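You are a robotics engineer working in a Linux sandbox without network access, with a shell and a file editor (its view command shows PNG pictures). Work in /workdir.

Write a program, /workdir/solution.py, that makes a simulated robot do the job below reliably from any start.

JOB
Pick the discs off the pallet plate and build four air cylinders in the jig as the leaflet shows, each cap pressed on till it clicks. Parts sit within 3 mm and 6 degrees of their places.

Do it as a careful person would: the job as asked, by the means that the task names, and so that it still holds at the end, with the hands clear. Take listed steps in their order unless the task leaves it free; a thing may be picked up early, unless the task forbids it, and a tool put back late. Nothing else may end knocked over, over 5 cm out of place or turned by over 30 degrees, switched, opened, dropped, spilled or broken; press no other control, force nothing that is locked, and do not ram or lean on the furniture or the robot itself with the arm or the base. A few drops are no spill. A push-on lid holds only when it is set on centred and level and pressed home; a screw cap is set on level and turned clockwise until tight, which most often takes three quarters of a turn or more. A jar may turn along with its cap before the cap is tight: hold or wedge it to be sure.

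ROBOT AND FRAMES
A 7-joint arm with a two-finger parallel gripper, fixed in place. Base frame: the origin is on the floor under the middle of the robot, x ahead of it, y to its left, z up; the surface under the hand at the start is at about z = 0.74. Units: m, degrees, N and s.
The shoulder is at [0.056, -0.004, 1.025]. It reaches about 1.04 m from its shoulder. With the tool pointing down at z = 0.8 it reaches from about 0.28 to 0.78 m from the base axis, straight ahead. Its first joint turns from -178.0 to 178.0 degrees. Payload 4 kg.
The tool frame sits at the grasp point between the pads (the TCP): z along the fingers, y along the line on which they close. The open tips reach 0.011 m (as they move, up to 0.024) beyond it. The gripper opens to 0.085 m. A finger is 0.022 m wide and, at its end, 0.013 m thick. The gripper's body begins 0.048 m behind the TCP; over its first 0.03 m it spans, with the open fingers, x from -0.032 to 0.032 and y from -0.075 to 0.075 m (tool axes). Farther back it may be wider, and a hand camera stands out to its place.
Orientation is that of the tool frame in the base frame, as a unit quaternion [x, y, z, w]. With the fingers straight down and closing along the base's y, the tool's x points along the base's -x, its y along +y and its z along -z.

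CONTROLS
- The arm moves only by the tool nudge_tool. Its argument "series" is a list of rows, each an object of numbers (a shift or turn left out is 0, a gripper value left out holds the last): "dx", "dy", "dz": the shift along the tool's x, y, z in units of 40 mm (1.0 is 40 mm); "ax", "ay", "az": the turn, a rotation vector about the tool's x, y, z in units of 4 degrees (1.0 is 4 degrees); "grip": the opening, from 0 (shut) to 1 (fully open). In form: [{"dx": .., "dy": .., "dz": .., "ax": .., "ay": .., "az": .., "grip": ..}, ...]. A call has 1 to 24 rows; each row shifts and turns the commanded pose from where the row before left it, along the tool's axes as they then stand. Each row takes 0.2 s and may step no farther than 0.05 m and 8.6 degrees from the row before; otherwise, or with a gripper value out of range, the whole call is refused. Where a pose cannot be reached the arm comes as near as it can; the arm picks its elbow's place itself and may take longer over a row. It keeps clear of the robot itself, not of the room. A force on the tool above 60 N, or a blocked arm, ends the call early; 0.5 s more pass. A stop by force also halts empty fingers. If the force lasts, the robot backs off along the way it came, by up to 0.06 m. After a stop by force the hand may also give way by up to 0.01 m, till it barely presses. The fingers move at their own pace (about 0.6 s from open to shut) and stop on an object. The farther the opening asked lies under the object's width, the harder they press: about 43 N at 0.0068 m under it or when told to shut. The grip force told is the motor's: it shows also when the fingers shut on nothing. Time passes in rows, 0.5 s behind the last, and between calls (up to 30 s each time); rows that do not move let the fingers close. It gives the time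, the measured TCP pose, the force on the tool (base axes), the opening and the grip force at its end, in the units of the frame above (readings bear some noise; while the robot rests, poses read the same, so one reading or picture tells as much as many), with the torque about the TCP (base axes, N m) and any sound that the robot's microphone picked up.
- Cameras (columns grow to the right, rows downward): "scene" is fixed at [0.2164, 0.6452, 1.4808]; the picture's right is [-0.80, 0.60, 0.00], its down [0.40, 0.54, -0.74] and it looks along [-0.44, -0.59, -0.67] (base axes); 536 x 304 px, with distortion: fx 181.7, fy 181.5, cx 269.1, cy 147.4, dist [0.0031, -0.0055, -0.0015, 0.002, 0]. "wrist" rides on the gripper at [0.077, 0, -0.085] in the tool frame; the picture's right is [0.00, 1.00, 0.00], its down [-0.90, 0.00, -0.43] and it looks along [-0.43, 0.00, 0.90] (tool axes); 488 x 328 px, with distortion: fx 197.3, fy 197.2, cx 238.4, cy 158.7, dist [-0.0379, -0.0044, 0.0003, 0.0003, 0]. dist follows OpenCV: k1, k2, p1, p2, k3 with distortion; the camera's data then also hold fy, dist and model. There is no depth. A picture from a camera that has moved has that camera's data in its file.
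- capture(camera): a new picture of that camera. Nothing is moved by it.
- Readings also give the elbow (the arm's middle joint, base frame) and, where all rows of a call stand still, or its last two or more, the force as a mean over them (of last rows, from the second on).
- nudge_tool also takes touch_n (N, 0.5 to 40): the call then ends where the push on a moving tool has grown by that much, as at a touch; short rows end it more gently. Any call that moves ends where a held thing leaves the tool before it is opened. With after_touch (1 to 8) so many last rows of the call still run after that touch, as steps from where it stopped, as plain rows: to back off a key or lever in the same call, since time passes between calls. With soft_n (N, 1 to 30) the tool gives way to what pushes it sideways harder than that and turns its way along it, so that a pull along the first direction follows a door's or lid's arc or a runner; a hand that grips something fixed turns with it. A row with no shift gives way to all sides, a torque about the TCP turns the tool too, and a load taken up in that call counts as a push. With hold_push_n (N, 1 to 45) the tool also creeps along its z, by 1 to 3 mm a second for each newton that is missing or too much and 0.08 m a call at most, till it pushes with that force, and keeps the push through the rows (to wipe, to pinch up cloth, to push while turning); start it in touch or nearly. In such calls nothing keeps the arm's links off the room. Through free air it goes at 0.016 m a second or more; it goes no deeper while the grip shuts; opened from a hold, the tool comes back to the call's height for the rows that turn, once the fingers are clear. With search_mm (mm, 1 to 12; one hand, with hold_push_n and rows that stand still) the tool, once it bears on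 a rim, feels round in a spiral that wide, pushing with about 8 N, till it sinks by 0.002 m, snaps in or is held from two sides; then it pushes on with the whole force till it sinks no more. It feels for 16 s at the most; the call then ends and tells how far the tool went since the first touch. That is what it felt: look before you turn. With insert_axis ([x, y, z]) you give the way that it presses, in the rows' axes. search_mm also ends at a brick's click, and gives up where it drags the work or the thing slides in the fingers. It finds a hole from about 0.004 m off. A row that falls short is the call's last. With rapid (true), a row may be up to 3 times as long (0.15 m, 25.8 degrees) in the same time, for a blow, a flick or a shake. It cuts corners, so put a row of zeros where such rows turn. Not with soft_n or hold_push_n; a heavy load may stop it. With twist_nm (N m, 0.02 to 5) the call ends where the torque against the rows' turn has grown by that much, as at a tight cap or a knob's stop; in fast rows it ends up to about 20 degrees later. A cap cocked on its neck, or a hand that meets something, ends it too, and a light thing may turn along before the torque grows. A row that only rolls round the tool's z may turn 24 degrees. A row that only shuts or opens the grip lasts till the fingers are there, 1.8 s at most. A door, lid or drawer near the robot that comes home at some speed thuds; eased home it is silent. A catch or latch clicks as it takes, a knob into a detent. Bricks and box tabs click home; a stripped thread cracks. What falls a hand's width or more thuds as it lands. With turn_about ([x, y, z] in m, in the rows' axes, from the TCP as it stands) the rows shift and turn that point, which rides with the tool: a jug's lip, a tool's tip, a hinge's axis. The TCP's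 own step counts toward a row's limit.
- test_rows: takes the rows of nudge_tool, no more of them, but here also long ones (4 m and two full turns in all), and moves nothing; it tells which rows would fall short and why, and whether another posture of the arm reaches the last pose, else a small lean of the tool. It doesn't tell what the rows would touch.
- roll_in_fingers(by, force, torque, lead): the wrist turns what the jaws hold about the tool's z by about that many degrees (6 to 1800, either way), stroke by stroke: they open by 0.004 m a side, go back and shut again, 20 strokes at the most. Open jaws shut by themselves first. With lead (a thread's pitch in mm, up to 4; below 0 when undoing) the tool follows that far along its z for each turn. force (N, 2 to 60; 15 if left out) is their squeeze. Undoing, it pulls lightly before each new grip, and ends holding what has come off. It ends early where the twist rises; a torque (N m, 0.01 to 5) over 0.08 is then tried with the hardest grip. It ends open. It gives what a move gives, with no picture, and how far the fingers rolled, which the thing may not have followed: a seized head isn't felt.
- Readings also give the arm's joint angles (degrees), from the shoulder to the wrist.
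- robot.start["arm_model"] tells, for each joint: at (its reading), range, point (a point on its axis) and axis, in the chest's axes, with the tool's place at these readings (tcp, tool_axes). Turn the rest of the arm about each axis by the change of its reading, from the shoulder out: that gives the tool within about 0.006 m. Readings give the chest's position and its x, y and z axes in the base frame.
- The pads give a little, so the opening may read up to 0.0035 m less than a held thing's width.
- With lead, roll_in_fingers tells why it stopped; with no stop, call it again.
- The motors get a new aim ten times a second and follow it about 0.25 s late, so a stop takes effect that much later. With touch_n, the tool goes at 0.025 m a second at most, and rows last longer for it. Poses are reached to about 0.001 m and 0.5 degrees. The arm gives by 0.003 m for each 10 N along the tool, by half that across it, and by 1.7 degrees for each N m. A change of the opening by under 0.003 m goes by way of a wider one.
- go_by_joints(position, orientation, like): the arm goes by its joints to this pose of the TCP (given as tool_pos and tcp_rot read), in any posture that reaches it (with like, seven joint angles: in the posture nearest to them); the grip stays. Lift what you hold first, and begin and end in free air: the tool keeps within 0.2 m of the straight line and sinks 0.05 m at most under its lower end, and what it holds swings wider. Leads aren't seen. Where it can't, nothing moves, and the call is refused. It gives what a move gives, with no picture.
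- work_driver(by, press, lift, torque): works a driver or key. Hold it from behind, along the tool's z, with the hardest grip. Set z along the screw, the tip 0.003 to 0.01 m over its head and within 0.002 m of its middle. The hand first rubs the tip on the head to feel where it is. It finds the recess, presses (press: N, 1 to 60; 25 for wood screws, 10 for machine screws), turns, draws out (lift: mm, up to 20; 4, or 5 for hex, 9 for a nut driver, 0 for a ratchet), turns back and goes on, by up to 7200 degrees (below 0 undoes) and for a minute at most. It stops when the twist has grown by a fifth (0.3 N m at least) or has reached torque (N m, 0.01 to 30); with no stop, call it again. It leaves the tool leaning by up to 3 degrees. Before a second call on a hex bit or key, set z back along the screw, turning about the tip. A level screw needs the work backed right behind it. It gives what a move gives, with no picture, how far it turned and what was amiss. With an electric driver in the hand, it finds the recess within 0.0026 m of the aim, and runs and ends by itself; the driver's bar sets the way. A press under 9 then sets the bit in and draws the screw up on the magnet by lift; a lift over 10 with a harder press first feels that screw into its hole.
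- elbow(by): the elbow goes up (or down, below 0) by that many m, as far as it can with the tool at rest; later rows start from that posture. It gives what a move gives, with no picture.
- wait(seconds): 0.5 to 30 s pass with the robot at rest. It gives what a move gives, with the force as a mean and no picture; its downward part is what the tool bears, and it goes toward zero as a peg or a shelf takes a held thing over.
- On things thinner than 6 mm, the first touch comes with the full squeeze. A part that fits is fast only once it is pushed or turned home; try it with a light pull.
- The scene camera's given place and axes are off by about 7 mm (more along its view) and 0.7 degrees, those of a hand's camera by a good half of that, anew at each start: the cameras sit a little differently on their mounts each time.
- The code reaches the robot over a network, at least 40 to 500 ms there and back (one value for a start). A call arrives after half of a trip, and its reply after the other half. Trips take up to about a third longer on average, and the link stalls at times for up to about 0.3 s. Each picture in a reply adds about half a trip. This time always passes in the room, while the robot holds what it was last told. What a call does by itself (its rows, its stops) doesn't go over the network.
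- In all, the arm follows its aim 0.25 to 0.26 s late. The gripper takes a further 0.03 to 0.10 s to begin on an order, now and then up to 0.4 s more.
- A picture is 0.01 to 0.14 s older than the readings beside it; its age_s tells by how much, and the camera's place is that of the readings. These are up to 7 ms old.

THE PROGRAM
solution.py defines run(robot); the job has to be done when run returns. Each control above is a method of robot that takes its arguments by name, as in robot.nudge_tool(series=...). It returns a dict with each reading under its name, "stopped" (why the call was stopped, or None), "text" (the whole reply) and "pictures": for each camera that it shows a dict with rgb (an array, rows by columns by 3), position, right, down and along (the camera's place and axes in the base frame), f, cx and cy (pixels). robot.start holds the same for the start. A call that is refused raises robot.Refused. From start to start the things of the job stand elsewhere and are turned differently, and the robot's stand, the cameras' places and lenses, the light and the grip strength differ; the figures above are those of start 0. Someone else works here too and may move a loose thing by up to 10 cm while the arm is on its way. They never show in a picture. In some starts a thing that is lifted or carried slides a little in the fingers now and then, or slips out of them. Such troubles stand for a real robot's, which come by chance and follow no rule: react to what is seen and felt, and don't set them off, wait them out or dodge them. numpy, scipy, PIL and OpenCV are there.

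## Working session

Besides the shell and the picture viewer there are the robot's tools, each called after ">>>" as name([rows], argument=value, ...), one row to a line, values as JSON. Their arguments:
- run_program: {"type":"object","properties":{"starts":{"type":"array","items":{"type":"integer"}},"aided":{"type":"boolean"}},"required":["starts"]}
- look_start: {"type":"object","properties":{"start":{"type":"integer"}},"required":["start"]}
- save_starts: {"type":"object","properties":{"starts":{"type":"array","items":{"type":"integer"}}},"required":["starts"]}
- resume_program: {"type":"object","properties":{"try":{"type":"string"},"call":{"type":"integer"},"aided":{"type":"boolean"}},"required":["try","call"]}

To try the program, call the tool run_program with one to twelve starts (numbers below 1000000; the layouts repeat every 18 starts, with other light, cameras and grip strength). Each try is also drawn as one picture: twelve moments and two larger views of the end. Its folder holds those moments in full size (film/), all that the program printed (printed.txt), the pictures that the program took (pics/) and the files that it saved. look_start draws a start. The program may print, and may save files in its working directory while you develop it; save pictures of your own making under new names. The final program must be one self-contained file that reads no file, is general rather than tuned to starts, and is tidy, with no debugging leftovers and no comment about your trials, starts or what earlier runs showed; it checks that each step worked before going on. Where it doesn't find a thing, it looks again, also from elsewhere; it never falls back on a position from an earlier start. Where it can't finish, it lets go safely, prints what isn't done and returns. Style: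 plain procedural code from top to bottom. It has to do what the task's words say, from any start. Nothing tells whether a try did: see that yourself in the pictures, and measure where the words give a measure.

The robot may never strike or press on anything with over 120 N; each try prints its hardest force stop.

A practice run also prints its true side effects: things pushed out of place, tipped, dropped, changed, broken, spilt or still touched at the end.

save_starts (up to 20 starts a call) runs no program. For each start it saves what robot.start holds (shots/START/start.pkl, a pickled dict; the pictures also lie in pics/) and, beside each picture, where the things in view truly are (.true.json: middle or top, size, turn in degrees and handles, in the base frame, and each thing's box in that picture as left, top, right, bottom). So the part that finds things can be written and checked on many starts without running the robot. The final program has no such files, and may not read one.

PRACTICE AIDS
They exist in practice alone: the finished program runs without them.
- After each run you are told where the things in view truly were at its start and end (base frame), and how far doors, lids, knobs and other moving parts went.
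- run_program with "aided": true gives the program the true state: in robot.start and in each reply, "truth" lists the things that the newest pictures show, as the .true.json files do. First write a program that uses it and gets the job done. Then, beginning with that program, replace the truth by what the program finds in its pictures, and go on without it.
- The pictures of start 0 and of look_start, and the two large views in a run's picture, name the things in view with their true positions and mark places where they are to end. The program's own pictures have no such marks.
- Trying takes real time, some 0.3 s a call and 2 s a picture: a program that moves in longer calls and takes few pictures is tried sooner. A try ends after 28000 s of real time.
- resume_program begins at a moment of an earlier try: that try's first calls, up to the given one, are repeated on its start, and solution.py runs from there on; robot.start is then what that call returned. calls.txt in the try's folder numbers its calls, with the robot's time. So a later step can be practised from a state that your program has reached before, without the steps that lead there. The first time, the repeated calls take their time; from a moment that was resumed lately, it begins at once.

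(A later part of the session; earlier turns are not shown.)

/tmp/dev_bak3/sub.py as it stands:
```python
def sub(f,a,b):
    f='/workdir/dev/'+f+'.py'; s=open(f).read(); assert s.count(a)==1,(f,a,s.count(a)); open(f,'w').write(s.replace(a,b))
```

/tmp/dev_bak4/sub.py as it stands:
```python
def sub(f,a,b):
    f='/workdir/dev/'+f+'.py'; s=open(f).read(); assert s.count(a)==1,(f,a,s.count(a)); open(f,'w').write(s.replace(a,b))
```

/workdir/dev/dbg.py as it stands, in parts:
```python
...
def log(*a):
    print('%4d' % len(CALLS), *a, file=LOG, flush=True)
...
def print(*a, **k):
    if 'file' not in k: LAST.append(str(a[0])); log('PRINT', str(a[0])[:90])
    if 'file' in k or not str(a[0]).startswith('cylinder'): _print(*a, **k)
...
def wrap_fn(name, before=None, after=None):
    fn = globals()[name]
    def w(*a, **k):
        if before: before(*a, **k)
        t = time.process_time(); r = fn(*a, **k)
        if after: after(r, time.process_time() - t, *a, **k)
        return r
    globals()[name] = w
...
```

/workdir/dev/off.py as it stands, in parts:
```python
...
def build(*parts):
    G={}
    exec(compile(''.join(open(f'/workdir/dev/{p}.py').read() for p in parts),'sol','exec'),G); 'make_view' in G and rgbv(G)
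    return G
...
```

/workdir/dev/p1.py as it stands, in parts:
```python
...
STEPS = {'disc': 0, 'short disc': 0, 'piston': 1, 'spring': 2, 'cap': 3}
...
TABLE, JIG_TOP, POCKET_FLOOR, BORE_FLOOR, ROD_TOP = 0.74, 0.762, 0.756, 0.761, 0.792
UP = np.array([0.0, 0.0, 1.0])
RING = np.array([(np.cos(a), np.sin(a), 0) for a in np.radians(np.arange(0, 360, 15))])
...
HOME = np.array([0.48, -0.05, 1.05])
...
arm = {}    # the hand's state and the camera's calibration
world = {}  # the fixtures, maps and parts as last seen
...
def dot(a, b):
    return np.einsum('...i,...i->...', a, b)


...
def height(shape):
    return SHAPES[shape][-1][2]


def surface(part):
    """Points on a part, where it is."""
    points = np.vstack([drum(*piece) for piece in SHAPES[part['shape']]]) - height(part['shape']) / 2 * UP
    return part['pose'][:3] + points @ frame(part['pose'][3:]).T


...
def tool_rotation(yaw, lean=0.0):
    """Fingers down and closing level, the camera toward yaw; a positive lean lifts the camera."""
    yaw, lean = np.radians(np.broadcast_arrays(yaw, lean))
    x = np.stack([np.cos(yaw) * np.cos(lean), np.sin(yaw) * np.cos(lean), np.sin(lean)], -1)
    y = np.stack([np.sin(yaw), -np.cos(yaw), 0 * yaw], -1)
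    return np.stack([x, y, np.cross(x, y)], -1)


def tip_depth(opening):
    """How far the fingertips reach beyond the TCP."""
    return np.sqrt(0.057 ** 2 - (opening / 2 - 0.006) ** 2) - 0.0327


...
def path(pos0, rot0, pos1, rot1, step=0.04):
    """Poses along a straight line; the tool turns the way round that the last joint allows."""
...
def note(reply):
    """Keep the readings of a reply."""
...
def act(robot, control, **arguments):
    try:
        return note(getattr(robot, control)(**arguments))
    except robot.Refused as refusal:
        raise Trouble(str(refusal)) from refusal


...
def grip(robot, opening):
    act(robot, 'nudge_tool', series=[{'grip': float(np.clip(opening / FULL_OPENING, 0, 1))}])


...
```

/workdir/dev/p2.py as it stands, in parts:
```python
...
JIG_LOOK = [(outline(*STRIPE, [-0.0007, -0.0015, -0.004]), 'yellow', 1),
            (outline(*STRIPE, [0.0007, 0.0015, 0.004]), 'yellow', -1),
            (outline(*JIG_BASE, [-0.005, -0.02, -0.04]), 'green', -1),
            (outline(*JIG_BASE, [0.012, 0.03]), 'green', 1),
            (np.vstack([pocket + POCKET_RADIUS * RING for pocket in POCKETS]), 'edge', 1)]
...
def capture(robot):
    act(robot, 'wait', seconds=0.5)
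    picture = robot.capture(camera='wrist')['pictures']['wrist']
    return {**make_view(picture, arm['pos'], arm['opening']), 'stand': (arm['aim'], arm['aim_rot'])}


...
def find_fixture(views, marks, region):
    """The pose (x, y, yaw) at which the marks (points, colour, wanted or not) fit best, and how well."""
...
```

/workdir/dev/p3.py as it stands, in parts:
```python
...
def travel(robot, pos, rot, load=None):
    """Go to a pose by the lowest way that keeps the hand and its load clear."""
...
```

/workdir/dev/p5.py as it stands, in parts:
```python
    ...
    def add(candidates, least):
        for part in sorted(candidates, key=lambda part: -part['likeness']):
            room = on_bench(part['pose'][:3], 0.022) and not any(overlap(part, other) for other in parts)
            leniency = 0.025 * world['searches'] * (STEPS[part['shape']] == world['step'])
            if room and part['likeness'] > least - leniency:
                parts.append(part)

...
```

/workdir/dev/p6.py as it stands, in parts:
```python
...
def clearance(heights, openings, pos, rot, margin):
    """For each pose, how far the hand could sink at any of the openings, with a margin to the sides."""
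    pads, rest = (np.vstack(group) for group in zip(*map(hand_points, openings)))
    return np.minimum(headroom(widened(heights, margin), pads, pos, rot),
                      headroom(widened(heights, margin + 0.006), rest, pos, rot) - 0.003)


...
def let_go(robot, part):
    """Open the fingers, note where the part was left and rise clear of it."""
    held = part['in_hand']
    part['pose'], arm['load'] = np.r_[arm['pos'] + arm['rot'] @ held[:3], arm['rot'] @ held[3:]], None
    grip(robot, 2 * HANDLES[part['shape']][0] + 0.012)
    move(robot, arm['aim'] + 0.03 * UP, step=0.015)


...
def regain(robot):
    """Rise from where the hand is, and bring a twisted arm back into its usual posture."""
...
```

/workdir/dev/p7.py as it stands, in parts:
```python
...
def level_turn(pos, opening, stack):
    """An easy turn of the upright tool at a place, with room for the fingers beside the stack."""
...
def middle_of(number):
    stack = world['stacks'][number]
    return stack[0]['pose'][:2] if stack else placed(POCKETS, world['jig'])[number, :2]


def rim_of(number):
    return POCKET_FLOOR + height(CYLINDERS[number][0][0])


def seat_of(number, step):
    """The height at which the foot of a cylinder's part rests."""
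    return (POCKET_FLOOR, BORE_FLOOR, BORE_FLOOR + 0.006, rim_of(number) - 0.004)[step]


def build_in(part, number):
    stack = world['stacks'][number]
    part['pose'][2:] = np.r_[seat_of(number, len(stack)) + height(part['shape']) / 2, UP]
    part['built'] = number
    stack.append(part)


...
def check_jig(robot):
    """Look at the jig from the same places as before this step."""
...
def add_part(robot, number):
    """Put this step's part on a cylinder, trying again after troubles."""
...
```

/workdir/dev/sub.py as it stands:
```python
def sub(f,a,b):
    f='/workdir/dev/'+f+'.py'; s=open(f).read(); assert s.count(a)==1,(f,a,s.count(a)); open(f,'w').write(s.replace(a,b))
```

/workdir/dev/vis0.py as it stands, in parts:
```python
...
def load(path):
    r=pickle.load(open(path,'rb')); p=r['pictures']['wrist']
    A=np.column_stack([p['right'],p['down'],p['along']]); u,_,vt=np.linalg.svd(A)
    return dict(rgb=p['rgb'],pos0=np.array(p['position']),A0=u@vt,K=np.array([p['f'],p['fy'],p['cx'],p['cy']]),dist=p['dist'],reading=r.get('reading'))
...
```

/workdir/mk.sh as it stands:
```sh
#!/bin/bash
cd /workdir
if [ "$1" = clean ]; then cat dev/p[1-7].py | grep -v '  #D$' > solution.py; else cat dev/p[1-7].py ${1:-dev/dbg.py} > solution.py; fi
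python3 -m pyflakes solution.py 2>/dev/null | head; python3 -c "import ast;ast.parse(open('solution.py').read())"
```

```bash
cd /workdir && cat > /tmp/e3.py <<'EOF'
import sys
sys.path.insert(0,'dev')
from sub import sub
sub('p1','''def move(robot, pos, rot=None''','''def arrived(pos, rot):
    """Keep a pose as the commanded one; a share of what the readings show corrects its slow drift."""
    twist = Rotation.from_matrix(arm['rot'] @ rot.T).as_rotvec()
    arm['aim'] = pos + 0.2 * np.clip(arm['pos'] - pos, -0.002, 0.002)
    arm['aim_rot'] = Rotation.from_rotvec(0.2 * twist).as_matrix() @ rot


def move(robot, pos, rot=None''')
sub('p1','''        arm['aim'], arm['aim_rot'] = start + way * dot(arm['pos'] - start, way), rot
''','''        arrived(start + way * dot(arm['pos'] - start, way), rot)
''')
sub('p1','''    arm['aim'], arm['aim_rot'] = pos + 0.15 * np.clip(arm['pos'] - pos, -0.002, 0.002), rot
''','''    arrived(pos, rot)
''')
EOF
python3 /tmp/e3.py; cat > dev/x2.py <<'EOF'
def run(robot):
    mm=lambda v:(np.array(v)*1e3).round(1).tolist()
    arm.update(clicks=0,load=None); note(robot.start); arm['aim'],arm['aim_rot']=arm['pos'],arm['rot']
    def truth(name):
        T=robot.capture(camera='wrist')['truth']; T=T['things'] if isinstance(T,dict) else T
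        C=[t for t in T if t['name']==name and np.linalg.norm(np.array(t['centre'][:2])-arm['pos'][:2])<0.03]
        return (np.array(C[0]['centre']),C[0]['tilt']) if C else (np.zeros(3),-1)
    rot=tool_rotation(np.degrees(np.arctan2(arm['rot'][1,0],arm['rot'][0,0])))
    move(robot,arm['pos']+0.01*UP,rot); rod=truth('rod piston')[0]*[1,1,0]
    if not rod.any(): rod=truth('cylinder disc')[0]*[1,1,0]
    for k,r in enumerate((0.0025,0.003,0.002,0.0025,0.003,0.002,0.0035,0.0025,0.003,0.0015)):
        move(robot,rod+0.835*UP,rot); c=truth('cylinder cap')[0]; off=c-arm['pos']; foot=-off[2]+0.004
        s=r*RING[(k*7)%24]; o=rod-off*[1,1,0]+s
        move(robot,o+(0.797+foot)*UP,rot); move(robot,o+(0.776+foot)*UP,rot,0.002,touch=3); z1=arm['pos'][2]-foot
        grip(robot,0.052); move(robot,rod+0.835*UP,rot); c,t=truth('cylinder cap'); out=['r',r*1e3,'foot',mm(z1),'left',mm(c-rod),t]
        if c[2]>0.786:
            grip(robot,0.017); move(robot,rod+0.825*UP,rot); move(robot,rod+0.813*UP,rot,0.002,touch=3); out+=['touch',mm(arm['pos'][2]-tip_depth(0.017)-0.008)]
            t0=robot.wait(seconds=0.5)['time_s']; R=note(robot.nudge_tool(series=[{}],hold_push_n=3,search_mm=4))
            out+=['search %.1fs'%(R['time_s']-t0),mm(arm['pos']-rod-(tip_depth(0.017)+0.008)*UP),str(R['stopped'])[:90 if k<2 else 30]]
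            act(robot,'nudge_tool',series=[{'dz':-0.375}]*2); arm['aim'],arm['aim_rot']=arm['pos'],arm['rot']
            grip(robot,0.052); move(robot,rod+0.835*UP,rot); c,t=truth('cylinder cap'); out+=['now',mm(c-rod),t,'clicks',arm['clicks']]
        print(*out)
        if arm['clicks'] or t<0: break
        move(robot,np.r_[c[:2],c[2]+0.0005+tip_depth(0.04)],rot,0.003); grip(robot,0.0325)
EOF
./mk.sh dev/x2.py
```

```text
(no output)
```

>>> resume_program(try="031_start101", call=433, aided=true)

```text
start 101: the program crashed; ended at 773 s after 5 calls; force stops 0; side effects: none; picture: runs/032_start101/film.png
truly, at the start (base frame, m): cylinder disc middle [0.559, 0.383, 0.798], turned -90.0 degrees; rod piston middle [0.406, -0.036, 0.755], turned 90.0 degrees; return spring middle [0.408, 0.07, 0.745], turned -43.0 degrees; cylinder disc middle [0.621, 0.257, 0.797], turned -90.0 degrees; rod piston middle [0.579, -0.233, 0.763], turned -123.0 degrees; return spring middle [0.547, -0.144, 0.753], turned 103.0 degrees; cylinder disc middle [0.621, 0.383, 0.798], turned -90.0 degrees; rod piston middle [0.706, 0.014, 0.755], turned 141.0 degrees; return spring middle [0.389, -0.131, 0.745], turned 90.0 degrees; cylinder disc middle [0.559, 0.257, 0.798], turned -90.0 degrees; rod piston middle [0.619, -0.138, 0.763], turned 149.0 degrees; cylinder cap middle [0.751, -0.189, 0.744], turned 100.0 degrees; cylinder cap middle [0.524, -0.028, 0.753], turned 132.0 degrees; cylinder cap middle [0.695, 0.117, 0.744], turned -113.0 degrees; cylinder cap middle [0.597, -0.35, 0.744], turned 102.0 degrees; pallet plate middle [0.59, 0.32, 0.767], turned 0.0 degrees
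truly, at the end (base frame, m): cylinder disc middle [0.561, 0.384, 0.798], turned -88.0 degrees; rod piston middle [0.51, 0.108, 0.776], turned 84.0 degrees; return spring middle [0.408, 0.07, 0.745], turned -43.0 degrees; cylinder disc middle [0.513, 0.031, 0.767], turned -87.0 degrees; rod piston middle [0.579, -0.233, 0.763], turned -123.0 degrees; return spring middle [0.523, 0.109, 0.786], turned 114.0 degrees; cylinder disc middle [0.622, 0.384, 0.798], turned -89.0 degrees; rod piston middle [0.706, 0.014, 0.755], turned 141.0 degrees; return spring middle [0.594, 0.028, 0.761], turned 89.0 degrees; cylinder disc middle [0.511, 0.108, 0.768], turned -105.0 degrees; rod piston middle [0.617, -0.138, 0.763], turned 149.0 degrees; return spring middle [0.583, 0.108, 0.764], turned 97.0 degrees; cylinder cap middle [0.758, -0.199, 0.744], turned 96.0 degrees; cylinder cap middle [0.524, -0.028, 0.753], turned 132.0 degrees; cylinder cap middle [0.695, 0.117, 0.744], turned -113.0 degrees; cylinder cap middle [0.597, -0.35, 0.744], turned 102.0 degrees
Traceback (most recent call last):
  File "solution.py", line 1561, in run
    move(robot,o+(0.797+foot)*UP,rot); move(robot,o+(0.776+foot)*UP,rot,0.002,touch=3); z1=arm['pos'][2]-foot
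    ~~~~^^^^^^^^^^^^^^^^^^^^^^^^^^^^^
  File "solution.py", line 239, in move
    raise Trouble(stopped or 'the arm fell short of its aim')
<run_path>.Trouble: the arm fell short of its aim
```

```bash
cd /workdir && cat > dev/x2.py <<'EOF'
_fit=fit
def mm(v): return (np.array(v)*1e3).round(1).tolist()
def fit(robot,part,number):
    if part['shape']!='cap': return _fit(robot,part,number)
    def truth(name):
        T=robot.capture(camera='wrist')['truth']; T=T['things'] if isinstance(T,dict) else T
        C=[t for t in T if t['name']==name and np.linalg.norm(np.array(t['centre'][:2])-arm['pos'][:2])<0.03]
        return (np.array(C[0]['centre']),C[0]['tilt']) if C else (None,-1)
    rod=np.r_[middle_of(number),0]; rot=level_turn(rod+0.8*UP,0.052,world['stacks'][number])
    travel(robot,rod+0.845*UP,rot,part)
    p=truth('rod piston')[0]; print('rod seen',p is not None and mm(p-rod))
    if p is not None: rod=p*[1,1,0]
    for k,r in enumerate((0.0025,0.003,0.002,0.0025,0.003,0.002,0.0035,0.0025,0.003,0.0015)):
        move(robot,rod+0.835*UP,rot); c=truth('cylinder cap')[0]
        off=c-arm['pos'] if c is not None else np.array([0,0,-0.02]); foot=-off[2]+0.004
        s=r*RING[(k*7)%24]; o=rod-off*[1,1,0]+s
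        move(robot,o+(0.797+foot)*UP,rot); move(robot,o+(0.776+foot)*UP,rot,0.002,touch=3); z1=arm['pos'][2]-foot
        grip(robot,0.052); move(robot,rod+0.835*UP,rot); c,t=truth('cylinder cap'); out=['r',r*1e3,'foot',mm(z1),'left',mm(c-rod),t]
        if c[2]>0.786:
            grip(robot,0.017); move(robot,rod+0.825*UP,rot); move(robot,rod+0.813*UP,rot,0.002,touch=3); out+=['touch',mm(arm['pos'][2]-tip_depth(0.017)-0.008)]
            t0=robot.wait(seconds=0.5)['time_s']; R=note(robot.nudge_tool(series=[{}],hold_push_n=3,search_mm=4))
            out+=['search %.1fs'%(R['time_s']-t0),mm(arm['pos']-rod-(tip_depth(0.017)+0.008)*UP),str(R['stopped'])[:90 if k<2 else 30]]
            act(robot,'nudge_tool',series=[{'dz':-0.375}]*2); arm['aim'],arm['aim_rot']=arm['pos'],arm['rot']
            grip(robot,0.052); move(robot,rod+0.835*UP,rot); c,t=truth('cylinder cap'); out+=['now',mm(c-rod),t,'clicks',arm['clicks']]
        print(*out)
        if arm['clicks'] or t<0: break
        move(robot,np.r_[c[:2],c[2]+0.0005+tip_depth(0.04)],rot,0.003); grip(robot,0.0325)
    grip(robot,0.052); regain(robot); arm['load']=None; arm['clicks']=0; build_in(part,number); part['clicked']=True
def do_step(robot):
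    for n in (0,3): add_part(robot,n)
    if world['step']<3: world['before']=check_jig(robot)
EOF
./mk.sh dev/x2.py
```

```text
(no output)
```

>>> run_program(starts=[100], aided=true)

```text
start 100: the program ran to its end; ended at 677 s after 377 calls; force stops 0; side effects: none; picture: runs/033_start100/film.png
truly, at the start (base frame, m): cylinder disc middle [0.459, 0.333, 0.798], turned -90.0 degrees; rod piston middle [0.302, -0.287, 0.755], turned -12.0 degrees; return spring middle [0.336, -0.107, 0.745], turned -134.0 degrees; cylinder disc middle [0.521, 0.207, 0.797], turned -90.0 degrees; rod piston middle [0.711, -0.221, 0.755], turned 6.0 degrees; return spring middle [0.603, -0.139, 0.753], turned -81.0 degrees; cylinder disc middle [0.521, 0.333, 0.798], turned -90.0 degrees; rod piston middle [0.586, -0.066, 0.755], turned 175.0 degrees; return spring middle [0.287, -0.093, 0.745], turned 97.0 degrees; cylinder disc middle [0.459, 0.207, 0.798], turned -90.0 degrees; rod piston middle [0.571, 0.06, 0.755], turned 169.0 degrees; return spring middle [0.368, -0.348, 0.745], turned 31.0 degrees; cylinder cap middle [0.542, -0.3, 0.752], turned -141.0 degrees; cylinder cap middle [0.523, -0.218, 0.753], turned 171.0 degrees; cylinder cap middle [0.539, -0.367, 0.746], turned -164.0 degrees; cylinder cap middle [0.39, -0.174, 0.746], turned -81.0 degrees
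truly, at the end (base frame, m): cylinder disc middle [0.489, -0.019, 0.768], turned -79.0 degrees; cylinder disc middle [0.521, 0.207, 0.797], turned -90.0 degrees; rod piston middle [0.711, -0.221, 0.755], turned 6.0 degrees; return spring middle [0.603, -0.139, 0.753], turned -81.0 degrees; cylinder disc middle [0.521, 0.333, 0.798], turned -90.0 degrees; rod piston middle [0.586, -0.066, 0.755], turned 175.0 degrees; return spring middle [0.287, -0.093, 0.745], turned 97.0 degrees; cylinder disc middle [0.411, 0.057, 0.768], turned -102.0 degrees; rod piston middle [0.488, -0.019, 0.776], turned -160.0 degrees; cylinder cap middle [0.412, 0.057, 0.782], turned -146.0 degrees; cylinder cap middle [0.523, -0.218, 0.753], turned 171.0 degrees; cylinder cap middle [0.539, -0.367, 0.746], turned -164.0 degrees; cylinder cap middle [0.489, -0.019, 0.781], turned -75.0 degrees; leaflet middle [0.733, 0.121, 0.873], turned -90.0 degrees; pallet plate middle [0.49, 0.27, 0.767], turned 0.0 degrees
rod seen [-0.2, -0.3, 776.0]
r 2.5 foot 786.9 left [0.0, 1.0, 782.0] 0
r 3.0 foot 785.7 left [-1.0, 1.0, 782.0] 0
r 2.0 foot 778.6 left [-1.0, 0.0, 782.0] 0
r 2.5 foot 787.9 left [1.0, -2.0, 789.0] 26 touch 787.7 search 7.0s [-1.4, 2.4, 778.3] stopped in row 1: it sank and  now [0.0, 1.0, 782.0] 0 clicks 1
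rod seen [0.7, 0.0, 776.0]
r 2.5 foot 788.2 left [2.0, -1.0, 789.0] 26 touch 786.8 search 18.5s [0.5, -1.3, 777.1] None now [0.0, 0.0, 781.0] 0 clicks 1
All four cylinders are built.
```

```bash
cd /workdir && cat > /tmp/e4.py <<'EOF'
import sys
sys.path.insert(0,'dev')
from sub import sub
sub('p7','''def seat_disc(robot, part, number):
    """Feel a disc that has stopped short into its pocket, let go, and feel with the fingertips that it is down."""
    if act(robot, 'nudge_tool', series=[{}], hold_push_n=10, search_mm=4)['stopped']:
        arm['aim_rot'] = arm['rot']
    arm['aim'] = arm['pos']
    let_go(robot, part)
    arm['aim'], opening = arm['pos'], 0.024
    home = np.r_[middle_of(number), rim_of(number) + tip_depth(opening)]
    grip(robot, opening)
    move(robot, home + 0.012 * UP)
''','''def feel_in(robot, opening):
    """Bear on a part that has stopped on a rim and feel round until it sinks in; then set the opening and rise."""
    act(robot, 'nudge_tool', series=[{}], hold_push_n=10, search_mm=4)
    grip(robot, opening)
    act(robot, 'nudge_tool', series=[{'dz': -0.375}] * 2)
    arm['aim'], arm['aim_rot'] = arm['pos'], arm['rot']


def seat_disc(robot, part, number):
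    """Work a held disc that has stopped short into its pocket, and feel with the fingertips that it is down."""
    rot, opening = arm['aim_rot'], 0.024
    feel_in(robot, 0.052)
    part['pose'], arm['load'] = np.r_[middle_of(number), POCKET_FLOOR + height(part['shape']) / 2, UP], None
    home = np.r_[middle_of(number), rim_of(number) + tip_depth(opening)]
    grip(robot, opening)
    move(robot, home + 0.012 * UP, rot)
''')
sub('p7','''def press_cap(robot, number):
    """Press a cylinder's cap with the fingertips on both sides of the rod; tells whether it clicked and stays home."""
    stack, opening = world['stacks'][number], 0.017
    home = np.r_[stack[1]['pose'][:2], surface(stack[3])[:, 2].max() + tip_depth(opening)]
    rot = level_turn(home, opening, stack)
    grip(robot, opening)
    travel(robot, home + 0.028 * UP, rot)
    move(robot, home + 0.016 * UP, rot)
    if move(robot, home + 0.004 * UP, rot, 0.002, touch=3):
        home = arm['aim']
    for depth in (0.005, 0.005, 0.006, 0.006):
        earlier = arm['clicks']
        move(robot, home - depth * UP, rot, 0.0015)
        home[2] = max(home[2], arm['pos'][2])
        move(robot, home + 0.004 * UP, rot, 0.005)
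        if 0 < earlier == arm['clicks']:
            break
    regain(robot)
''','''def meet_cap(robot, home, rot):
    """Bring the fingertips down over a cap; gives the place at which they touch it early, or else its home."""
    move(robot, home + 0.018 * UP, rot)
    return np.array(arm['aim'] if move(robot, home + 0.004 * UP, rot, 0.002, touch=3) else home)


def press_cap(robot, number):
    """Work a cap over the rod and press it with the fingertips on both sides; tells whether it has clicked."""
    stack, opening = world['stacks'][number], 0.017
    home = np.r_[stack[1]['pose'][:2], seat_of(number, 3) + height('cap') + tip_depth(opening)]
    rot = level_turn(home, opening, stack)
    grip(robot, opening)
    travel(robot, home + 0.028 * UP, rot)
    top = meet_cap(robot, home, rot)
    for _ in range(2):
        if top[2] - tip_depth(opening) > ROD_TOP:
            feel_in(robot, opening)
            top = meet_cap(robot, home, rot)
    for depth in (0.005, 0.005, 0.006, 0.006):
        earlier = arm['clicks']
        move(robot, top - depth * UP, rot, 0.0015)
        top[2] = max(top[2], arm['pos'][2])
        move(robot, top + 0.004 * UP, rot, 0.005)
        if 0 < earlier == arm['clicks']:
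            break
    stack[3]['pose'][2] = top[2] - tip_depth(opening) - height('cap') / 2
    regain(robot)
''')
sub('p6','''            plans.append({'cost': cost[best], 'pos': lifted[best], 'rot': rot[best], 'opening': openings[2],
                          'direct': direct[best], 'bite': bite[best]})
''','''            grounded = clearance(heights, openings[2:], lifted[[best]], rot[[best]], 0.001)[0] < 0.005
            plans.append({'cost': cost[best], 'pos': lifted[best], 'rot': rot[best], 'opening': openings[2],
                          'direct': direct[best], 'shallow': grounded and bite[best] < 0.004})
            plans[-1]['bite'] = bite[best]  #D
''')
sub('p6','''    pos, rot = grasp['pos'], grasp['rot']
''','''    pos, rot, shallow = grasp['pos'], grasp['rot'], grasp['shallow']
''')
sub('p6','''    shallow = grasp['bite'] < 0.004
''','')
sub('dbg',"""g['bite'] * 1e3,""","""g['bite'] * (-1e3 if g['shallow'] else 1e3),""")
sub('dbg',"""def pull(robot, number):""","""wrap_fn('feel_in', lambda robot, o: log('FEEL IN', mm(arm['pos'])))
def pull(robot, number):""")
sub('dbg',"""reply['text'][:600].replace('\\n', ' | ')""","""mm(reply['tool_pos']), reply['time_s'] - CALLS[-2][2]['time_s']""")
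EOF
python3 /tmp/e4.py; ./mk.sh; cat dev/off.py; cat > dev/t53.py <<'EOF'
import sys; sys.path.insert(0,'/workdir/dev')
from off import *
import glob,json,cv2,pickle
G=build('p1','p2','p3','p4','p5','p6','p7'); W=G['world']; A=G['arm']
run=sys.argv[1]
def pic(f):
    p=json.load(open(f[:-3]+'json')); p['rgb']=cv2.imread(f)[...,::-1].copy(); p['position']=np.array(p['position']); return p
F=sorted(glob.glob('runs/%s/pics/*wrist.png'%run))[1:7]
D=pickle.load(open('runs/%s/dump.pkl'%run,'rb')); A.update(D['arm']); A.pop('cast'); A['mount_error']=np.zeros(6)
caps=[i for i,c in enumerate(D['calls']) if c[0]=='capture']
V=[G['make_view'](pic(f),np.array(D['calls'][i-1][2]['tool_pos']),0.085) for f,i in zip(F,caps)]
print('cast',A['cast'])
for k,v in enumerate(V):
    print(k,'single',*[np.round(x,3) for x in G['find_fixture']([v],G['JIG_LOOK'],([0.3,-0.35,-30],[0.85,0.35,30]))],'near',*[np.round(x,3) for x in G['find_fixture']([v],G['JIG_LOOK'],([0.48,0.05,-3],[0.52,0.09,3]))],'cum',*[np.round(x,3) for x in G['find_fixture'](V[:k+1],G['JIG_LOOK'],([0.3,-0.35,-30],[0.85,0.35,30]))])
cv2.imwrite('v/a.png',np.vstack([np.hstack([np.dstack([V[k]['edge']*0.5,V[k]['green']*0.6,V[k]['yellow']])*255 for k in r]) for r in((0,1,2),)]))
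EOF
python3 dev/t53.py 031_start106
```

```text
# offline harness
import sys,pickle,time,json,glob,os
import numpy as np
np.set_printoptions(suppress=True,linewidth=170,precision=4)
def rgbv(G):
    f=G['make_view']; G['make_view']=lambda p,*a:{**f(p,*a),'rgb':p['rgb']}
def build(*parts):
    G={}
    exec(compile(''.join(open(f'/workdir/dev/{p}.py').read() for p in parts),'sol','exec'),G); 'make_view' in G and rgbv(G)
    return G
def open_data(G,path):
    d=pickle.load(open(path,'rb')); G['arm'].clear(); G['world'].clear(); G['arm']['clicks']=0
    G['note'](d['start']); G['set_up_camera'](d['start'])
    def mk(v):
        if isinstance(v,list): return [mk(x) for x in v]
        if isinstance(v,dict) and 'picture' in v: return G['make_view'](v['picture'],v['pos'],v['opening'])
        if isinstance(v,dict): return {k:mk(x) for k,x in v.items()}
        return v
    return {k:(mk(v) if k!='start' else v) for k,v in d.items()}
def mosaic(G,views,centre,half,cell,key='rgb'):
    P=G['level_grid'](np.array(centre),half,cell); S=[];
    for v in views:
        uv=G['project'](v,P); f=G['sample'](v['free'],uv)>0.99
        im=G['sample'](v[key],uv).astype(np.float32); im[~f]=np.nan; S.append(im)
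    import warnings; warnings.simplefilter('ignore')
    return np.nan_to_num(np.nanmedian(S,0))
TJ={0:None}
def truth_jig(d):
    D=np.array([t['centre'] for t in d['truth'] if t['name']=='cylinder disc']); return np.r_[D[:,:2].min(0)-[0.009,0.187],0]
def overlay(G,v,shape,pose,half=0.028,n=190,draw=True,centre=None):
    import cv2
    P=pose[:3] if centre is None else centre; uv=G['project'](v,P); o=G['eye'](v)[0]; s=half/np.linalg.norm(P-o)*197*2/n
    M=np.array([[s,0,uv[0]-s*n/2],[0,s,uv[1]-s*n/2]])
    im=cv2.warpAffine(v['rgb'],M,(n,n),flags=cv2.WARP_INVERSE_MAP|cv2.INTER_CUBIC)
    if draw:
        pts,nr,L,outer=G['contour'](shape,pose[None],o,0.0)
        for q,l,ou in zip((G['project'](v,pts[0])-M[:,2])/s,L[0],outer[0]):
            if l>0: cv2.circle(im,(int(q[0]*16),int(q[1]*16)),16,(255,0,255) if ou else (255,255,0),-1,cv2.LINE_AA,4)
    return im
def kind_of(G,c,J):
    T=c['truth']; P=np.array(T['centre']); V=c['views']
    shape={'cylinder disc':'disc','rod piston':'piston','cylinder cap':'cap','return spring':'spring'}[T['name']]
    if T['size'][2]==0.022: shape='short disc'
    if shape=='disc': col='red' if P[0]-J[0]<0.04 else 'grey'
    elif shape=='piston': col='black' if np.mean([G['sample'](v['black'],G['project'](v,P[None,None])) for v in V])>0.4 else 'grey'
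    else: col={'short disc':'black','cap':'blue','spring':'grey'}[shape]
    floor=0.786 if 'disc' in shape else (0.748 if T['foot_top_z'][0]>0.745 else 0.74)
    return shape,col,floor,P,V
def open_dump(G,run):
    D=pickle.load(open(f'/workdir/runs/{run}/dump.pkl','rb')); G['arm'].clear(); G['world'].clear(); G['arm'].update(D['arm']); G['world'].update(D['world']); G['map_fixtures']()
    return D
def load_item(G,it):
    G['world']['parts']=[dict(p) for p in it['parts']]
    return [G['make_view'](v['picture'],v['pos'],v['opening']) for v in it['views']]
cast [ 0.0507  0.     -0.0344]
0 single [ 0.505  0.064 -0.085] 0.539 near [ 0.505  0.064 -0.011] 0.539 cum [ 0.505  0.064 -0.008] 0.539
1 single [ 0.497  0.07  -0.473] 0.384 near [ 0.497  0.07  -0.529] 0.384 cum [ 0.504  0.064 -0.128] 0.409
2 single [ 0.497  0.077 -0.246] 0.446 near [ 0.497  0.077 -0.31 ] 0.446 cum [ 0.498  0.073 -0.371] 0.388
3 single [ 0.505  0.057 -0.213] 0.503 near [ 0.505  0.057 -0.073] 0.503 cum [0.503 0.063 0.479] 0.374
4 single [ 0.504  0.07  -0.059] 0.442 near [0.504 0.07  0.052] 0.442 cum [ 0.504  0.064 -0.171] 0.37
5 single [ 0.547 -0.196  0.895] 0.153 near [  0.45    0.057 -20.999] 0.081 cum [ 0.504  0.065 -0.162] 0.371[ WARN:0@14.628] global loadsave.cpp:1063 imwrite_ Unsupported depth image for selected encoder is fallbacked to CV_8U.
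```

View /workdir/v/a.png

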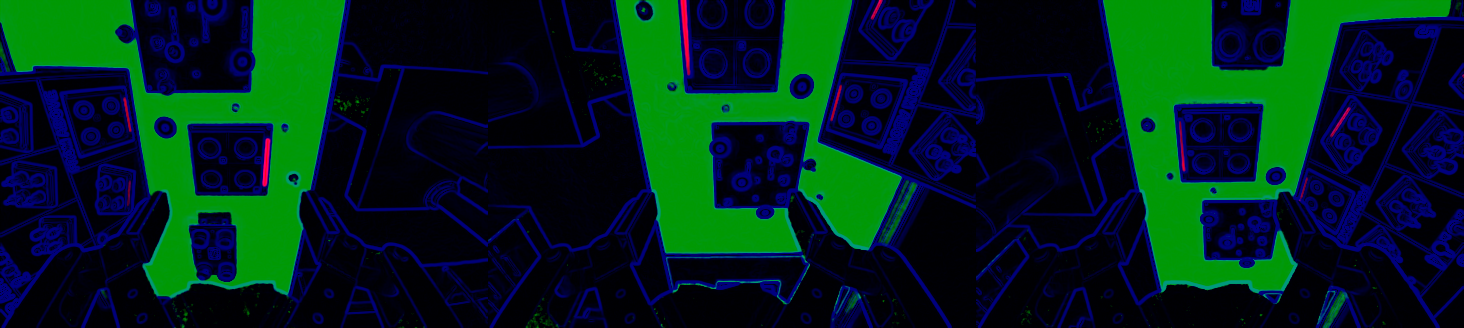

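```bash
cd /workdir && cat > /tmp/e5.py <<'EOF'
import sys
sys.path.insert(0,'dev')
from sub import sub
sub('p5','''    views = []
    for shift, yaw in ((0, -90), (0, 90), (0.2, 90), (-0.2, -90), (0.2, -60), (-0.2, 60)):
        move(robot, HOME + [0, shift, 0], tool_rotation(yaw))
        views.append(capture(robot))
        world['jig'], value = find_fixture(views, JIG_LOOK, ([0.3, -0.35, -30], [0.85, 0.35, 30]))
        if len(views) > 1 and value > 0.42:
            break
    else:
''','''    seen = []
    for shift, yaw in ((0, -90), (0, 90), (0.2, 90), (-0.2, -90), (0.2, -60), (-0.2, 60), (0.1, -110), (-0.1, 110)):
        move(robot, HOME + [0, shift, 0], tool_rotation(yaw))
        pose, value = find_fixture([capture(robot)], JIG_LOOK, ([0.3, -0.35, -30], [0.85, 0.35, 30]))
        if value > 0.3:
            alike = [other for other in seen if (np.abs(other - pose) < [0.035, 0.035, 5]).all()]
            seen.append(pose)
            if alike:
                world['jig'] = (pose + alike[0]) / 2
                break
    else:
''')
EOF
python3 /tmp/e5.py; ./mk.sh; cat > dev/t54.py <<'EOF'
import sys; sys.path.insert(0,'/workdir/dev')
from off import *
import glob,json,cv2,pickle
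G=build('p1','p2','p3','p4','p5','p6','p7'); W=G['world']; A=G['arm']
def pic(f):
    p=json.load(open(f[:-3]+'json')); p['rgb']=cv2.imread(f)[...,::-1].copy(); p['position']=np.array(p['position']); return p
for run in sorted(glob.glob('runs/02[1-8]*')+glob.glob('runs/031*')):
    try:
        F=sorted(glob.glob(run+'/pics/*wrist.png'))[1:3]; P=[pic(f) for f in F]
        if len(P)<2: continue
    except Exception: continue
    A.clear(); A['mount_error']=np.zeros(6); o=[]
    for p,yaw in zip(P,(-90,90)):
        ax=G['camera_axes'](p); A['mount_pos']=ax.T@(p['position']-G['HOME']); A['mount_rot']=G['tool_rotation'](yaw).T@ax
        pose,v=G['find_fixture']([G['make_view'](p,G['HOME'],0.085)],G['JIG_LOOK'],([0.3,-0.35,-30],[0.85,0.35,30]))
        o.append('%d,%d,%d:%.2f'%(*(pose*[1e3,1e3,1]),v))
    print(run[13:],*o,end=' | ')
EOF
python3 dev/t54.py; grep -h calibrate runs/02[5-8]*/log.txt runs/031*/log.txt | cut -c1-130
```

```text
t100 454,17,0:0.58 446,15,0:0.47 | t101 546,67,0:0.65 553,70,0:0.47 | t105 549,121,0:0.60 548,118,0:0.32 | t106 505,66,0:0.54 495,69,0:0.38 | t90 499,-33,-1:0.62 499,-32,0:0.48 | t95 500,12,0:0.65 497,25,0:0.50 | t96 549,16,0:0.61 552,18,0:0.52 | t97 449,-79,0:0.52 450,-85,1:0.40 |   25 calibrate True [1.1, 3.7, 1.7, 1.4, -0.8, 3.4] [499.6, 69.6] -0.05 [33.    0.05]
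  25 calibrate True [-7.6, 3.6, 1.8, -5.6, 0.5, -0.6] [499.9, 19.6] -0.45 [32.    0.08]
  28 calibrate True [3.9, 2.2, -9.1, 1.4, 4.5, 1.6] [600.3, 19.3] -0.08 [31.    0.09]
  25 calibrate True [-3.9, 5.3, 5.2, -3.3, -2.1, 1.1] [600.1, 69.8] -0.76 [32.   0.1]
  25 calibrate True [-5.4, 0.6, 3.2, -2.5, 1.8, 5.0] [599.7, 19.7] -0.11 [33.    0.09]
  25 calibrate True [-1.7, -0.2, 4.1, 0.9, -2.8, 2.9] [649.3, -29.8] -0.22 [33.    0.08]
  25 calibrate True [0.8, 3.6, 0.6, 0.4, 0.6, 4.1] [499.4, 69.5] -0.41 [33.    0.08]
  25 calibrate True [-1.8, -0.7, 1.5, -9.3, 3.3, 3.7] [449.4, 69.8] 0.56 [33.    0.09]
  25 calibrate True [-5.1, 0.5, 3.1, -3.4, 0.3, 7.4] [599.8, 19.7] -0.17 [32.    0.11]
  25 calibrate True [1.2, -0.1, 8.1, 0.7, 7.9, 1.0] [599.4, -80.5] -0.16 [33.    0.08]
  25 calibrate True [-3.3, 2.7, 7.5, 4.1, 9.0, 1.4] [599.1, 19.7] 0.02 [32.    0.07]
  25 calibrate True [1.5, 0.8, -9.4, 1.0, 1.7, -1.7] [549.1, -30.2] -1.02 [34.    0.12]
  33 calibrate True [2.0, -0.0, -4.3, 1.2, 7.2, 5.6] [449.2, 19.5] -0.05 [32.    0.09]
  25 calibrate True [-3.6, -0.5, -0.3, -5.7, -0.4, -0.0] [549.1, 69.7] -1.02 [33.    0.11]
  25 calibrate True [2.6, -0.0, -1.5, 1.2, -8.6, -2.1] [549.5, 119.8] -0.39 [33.    0.08]
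  25 calibrate True [-1.6, 2.4, 0.5, 2.2, 7.5, -2.5] [499.7, -30.4] -0.32 [33.    0.09]
  25 calibrate True [-1.0, 3.4, 6.1, -5.1, 8.0, -7.5] [499.3, 19.5] -0.43 [32.    0.09]
  25 calibrate True [-2.9, 2.2, -0.8, 4.8, 5.2, -3.0] [549.8, 19.7] 0.41 [33.    0.08]
  25 calibrate True [3.9, -1.5, -7.1, 0.5, -10.6, 0.7] [449.4, -80.4] 0.01 [33.   0.1]
```

```bash
cd /workdir && cat >> dev/dbg.py <<'EOF'
OFFSET = 0.0027
def offset(robot, p, n):
    if STEPS[p['shape']] in (0, 3) and (world['step'], n, 'o') not in DROP['done']:
        DROP['done'].add((world['step'], n, 'o')); p['in_hand'][:3] += OFFSET * RING[drng.integers(24)]
wrap_fn('fit', offset)
EOF
./mk.sh
```

```text
(no output)
```

>>> run_program(starts=[106,101,96,108], aided=true)

```text
start 106: the program ran to its end; ended at 1185 s after 620 calls; force stops 0; side effects: none; picture: runs/034_start106/film.png
truly, at the start (base frame, m): cylinder disc middle [0.509, 0.383, 0.798], turned -90.0 degrees; rod piston middle [0.59, -0.149, 0.763], turned 71.0 degrees; return spring middle [0.718, -0.271, 0.745], turned 120.0 degrees; cylinder disc middle [0.571, 0.257, 0.797], turned -90.0 degrees; rod piston middle [0.613, -0.089, 0.763], turned 6.0 degrees; return spring middle [0.381, -0.008, 0.745], turned -19.0 degrees; cylinder disc middle [0.571, 0.383, 0.798], turned -90.0 degrees; rod piston middle [0.675, -0.18, 0.755], turned -159.0 degrees; return spring middle [0.486, -0.28, 0.753], turned 121.0 degrees; cylinder disc middle [0.509, 0.257, 0.798], turned -90.0 degrees; rod piston middle [0.347, 0.115, 0.755], turned -67.0 degrees; return spring middle [0.483, -0.05, 0.745], turned 135.0 degrees; cylinder cap middle [0.583, -0.315, 0.746], turned -144.0 degrees; cylinder cap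 middle [0.629, -0.009, 0.744], turned -58.0 degrees; cylinder cap middle [0.519, -0.219, 0.752], turned 103.0 degrees; cylinder cap middle [0.47, -0.133, 0.752], turned -22.0 degrees
truly, at the end (base frame, m): cylinder disc middle [0.538, 0.032, 0.768], turned -91.0 degrees; rod piston middle [0.539, 0.032, 0.776], turned 94.0 degrees; cylinder disc middle [0.461, 0.031, 0.767], turned -67.0 degrees; rod piston middle [0.537, 0.106, 0.776], turned 6.0 degrees; cylinder disc middle [0.537, 0.107, 0.768], turned -106.0 degrees; rod piston middle [0.462, 0.031, 0.776], turned -100.0 degrees; cylinder disc middle [0.463, 0.107, 0.768], turned -105.0 degrees; rod piston middle [0.463, 0.107, 0.776], turned -68.0 degrees; cylinder cap middle [0.461, 0.031, 0.781], turned -160.0 degrees; cylinder cap middle [0.463, 0.108, 0.781], turned -55.0 degrees; cylinder cap middle [0.538, 0.032, 0.781], turned 95.0 degrees; cylinder cap middle [0.537, 0.107, 0.781], turned -22.0 degrees; pallet plate middle [0.54, 0.32, 0.767], turned 0.0 degrees; leaflet middle [0.791, 0.082, 0.873], turned -93.0 degrees
All four cylinders are built.

start 101: the program ran to its end; ended at 1052 s after 589 calls; force stops 0; side effects: none; picture: runs/034_start101/film.png
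truly, at the start (base frame, m): cylinder disc middle [0.559, 0.383, 0.798], turned -90.0 degrees; rod piston middle [0.406, -0.036, 0.755], turned 90.0 degrees; return spring middle [0.408, 0.07, 0.745], turned -43.0 degrees; cylinder disc middle [0.621, 0.257, 0.797], turned -90.0 degrees; rod piston middle [0.579, -0.233, 0.763], turned -123.0 degrees; return spring middle [0.547, -0.144, 0.753], turned 103.0 degrees; cylinder disc middle [0.621, 0.383, 0.798], turned -90.0 degrees; rod piston middle [0.706, 0.014, 0.755], turned 141.0 degrees; return spring middle [0.389, -0.131, 0.745], turned 90.0 degrees; cylinder disc middle [0.559, 0.257, 0.798], turned -90.0 degrees; rod piston middle [0.619, -0.138, 0.763], turned 149.0 degrees; cylinder cap middle [0.751, -0.189, 0.744], turned 100.0 degrees; cylinder cap middle [0.524, -0.028, 0.753], turned 132.0 degrees; cylinder cap middle [0.695, 0.117, 0.744], turned -113.0 degrees; cylinder cap middle [0.597, -0.35, 0.744], turned 102.0 degrees; pallet plate middle [0.59, 0.32, 0.767], turned 0.0 degrees
truly, at the end (base frame, m): cylinder disc middle [0.588, 0.031, 0.768], turned -105.0 degrees; rod piston middle [0.512, 0.109, 0.776], turned 89.0 degrees; cylinder disc middle [0.513, 0.033, 0.767], turned -81.0 degrees; rod piston middle [0.588, 0.106, 0.776], turned -79.0 degrees; cylinder disc middle [0.588, 0.107, 0.768], turned -79.0 degrees; rod piston middle [0.513, 0.032, 0.776], turned 163.0 degrees; cylinder disc middle [0.512, 0.109, 0.768], turned -105.0 degrees; rod piston middle [0.589, 0.031, 0.776], turned 141.0 degrees; cylinder cap middle [0.588, 0.107, 0.781], turned 160.0 degrees; cylinder cap middle [0.588, 0.031, 0.781], turned 109.0 degrees; cylinder cap middle [0.512, 0.109, 0.781],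 turned -99.0 degrees; cylinder cap middle [0.513, 0.033, 0.781], turned 144.0 degrees; pallet plate middle [0.59, 0.32, 0.767], turned 0.0 degrees; leaflet middle [0.855, 0.08, 0.873], turned -90.0 degrees
All four cylinders are built.

start 96: the program ran to its end; ended at 2544 s after 1276 calls; force stops 0; side effects: none; picture: runs/034_start96/film.png
truly, at the start (base frame, m): cylinder disc middle [0.559, 0.333, 0.798], turned -90.0 degrees; rod piston middle [0.631, -0.253, 0.763], turned -169.0 degrees; return spring middle [0.546, -0.289, 0.753], turned 127.0 degrees; cylinder disc middle [0.621, 0.207, 0.797], turned -90.0 degrees; rod piston middle [0.703, -0.075, 0.755], turned -83.0 degrees; return spring middle [0.451, -0.356, 0.745], turned 161.0 degrees; cylinder disc middle [0.621, 0.333, 0.798], turned -90.0 degrees; rod piston middle [0.457, -0.416, 0.755], turned 121.0 degrees; cylinder disc middle [0.559, 0.207, 0.798], turned -90.0 degrees; rod piston middle [0.511, -0.142, 0.763], turned 90.0 degrees; return spring middle [0.584, -0.383, 0.745], turned -47.0 degrees; cylinder cap middle [0.645, -0.016, 0.749], turned -171.0 degrees; cylinder cap middle [0.535, 0.116, 0.754], turned 74.0 degrees; cylinder cap middle [0.455, -0.208, 0.744], turned -66.0 degrees; cylinder cap middle [0.671, -0.384, 0.744], turned 104.0 degrees; pallet plate middle [0.59, 0.27, 0.767], turned 0.0 degrees
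truly, at the end (base frame, m): cylinder disc middle [0.587, -0.017, 0.768], turned -91.0 degrees; rod piston middle [0.513, 0.058, 0.776], turned -168.0 degrees; return spring middle [0.546, -0.289, 0.753], turned 127.0 degrees; cylinder disc middle [0.511, -0.019, 0.767], turned -88.0 degrees; rod piston middle [0.512, -0.019, 0.776], turned -90.0 degrees; return spring middle [0.451, -0.356, 0.745], turned 161.0 degrees; cylinder disc middle [0.587, 0.058, 0.769], turned -116.0 degrees; rod piston middle [0.367, -0.45, 0.755], turned 120.0 degrees; return spring middle [0.739, -0.208, 0.745], turned 46.0 degrees; cylinder disc middle [0.513, 0.058, 0.768], turned -96.0 degrees; rod piston middle [0.587, -0.018, 0.776], turned 97.0 degrees; return spring middle [0.584, -0.383, 0.745], turned -47.0 degrees; cylinder cap middle [0.645, -0.016, 0.749], turned -171.0 degrees; cylinder cap middle [0.535, 0.116, 0.754], turned 74.0 degrees; cylinder cap middle [0.455, -0.208, 0.744], turned -66.0 degrees; cylinder cap middle [0.671, -0.384, 0.744], turned 104.0 degrees
Stopped: a step could not be finished.
Not done on cylinder 1: fit the silver spring, fit the blue cap, press the cap home.
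Not done on cylinder 2: fit the silver spring, fit the blue cap, press the cap home.
Not done on cylinder 3: fit the silver piston, fit the silver spring, fit the blue cap, press the cap home.
Not done on cylinder 4: fit the silver spring, fit the blue cap, press the cap home.

start 108: the program ran to its end; ended at 1336 s after 679 calls; force stops 0; side effects: none; picture: runs/034_start108/film.png
truly, at the start (base frame, m): cylinder disc middle [0.509, 0.283, 0.798], turned -90.0 degrees; rod piston middle [0.38, -0.377, 0.755], turned -112.0 degrees; return spring middle [0.76, -0.243, 0.745], turned -114.0 degrees; cylinder disc middle [0.571, 0.157, 0.797], turned -90.0 degrees; rod piston middle [0.51, -0.366, 0.763], turned -151.0 degrees; return spring middle [0.693, -0.348, 0.745], turned 98.0 degrees; cylinder disc middle [0.571, 0.283, 0.798], turned -90.0 degrees; rod piston middle [0.527, -0.301, 0.763], turned -59.0 degrees; return spring middle [0.603, -0.15, 0.745], turned 177.0 degrees; cylinder disc middle [0.509, 0.157, 0.798], turned -90.0 degrees; rod piston middle [0.465, -0.28, 0.763], turned 112.0 degrees; return spring middle [0.541, -0.437, 0.745], turned -75.0 degrees; cylinder cap middle [0.583, -0.305, 0.752], turned -87.0 degrees; cylinder cap middle [0.404, -0.23, 0.744], turned 95.0 degrees; cylinder cap middle [0.651, -0.447, 0.744], turned 175.0 degrees; cylinder cap middle [0.661, -0.214, 0.75], turned -103.0 degrees
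truly, at the end (base frame, m): cylinder disc middle [0.538, -0.067, 0.768], turned -85.0 degrees; rod piston middle [0.463, 0.007, 0.776], turned -112.0 degrees; cylinder disc middle [0.462, -0.069, 0.767], turned -90.0 degrees; rod piston middle [0.462, -0.068, 0.776], turned -151.0 degrees; cylinder disc middle [0.538, 0.007, 0.768], turned -107.0 degrees; rod piston middle [0.538, 0.007, 0.776], turned -20.0 degrees; cylinder disc middle [0.462, 0.007, 0.768], turned -115.0 degrees; rod piston middle [0.538, -0.067, 0.776], turned 112.0 degrees; cylinder cap middle [0.462, -0.069, 0.781], turned -78.0 degrees; cylinder cap middle [0.463, 0.007, 0.781], turned 95.0 degrees; cylinder cap middle [0.538, -0.067, 0.781], turned 154.0 degrees; cylinder cap middle [0.538, 0.007, 0.781], turned -35.0 degrees; pallet plate middle [0.54, 0.22, 0.767], turned 0.0 degrees; leaflet middle [0.751, 0.109, 0.873], turned -93.0 degrees
All four cylinders are built.
```

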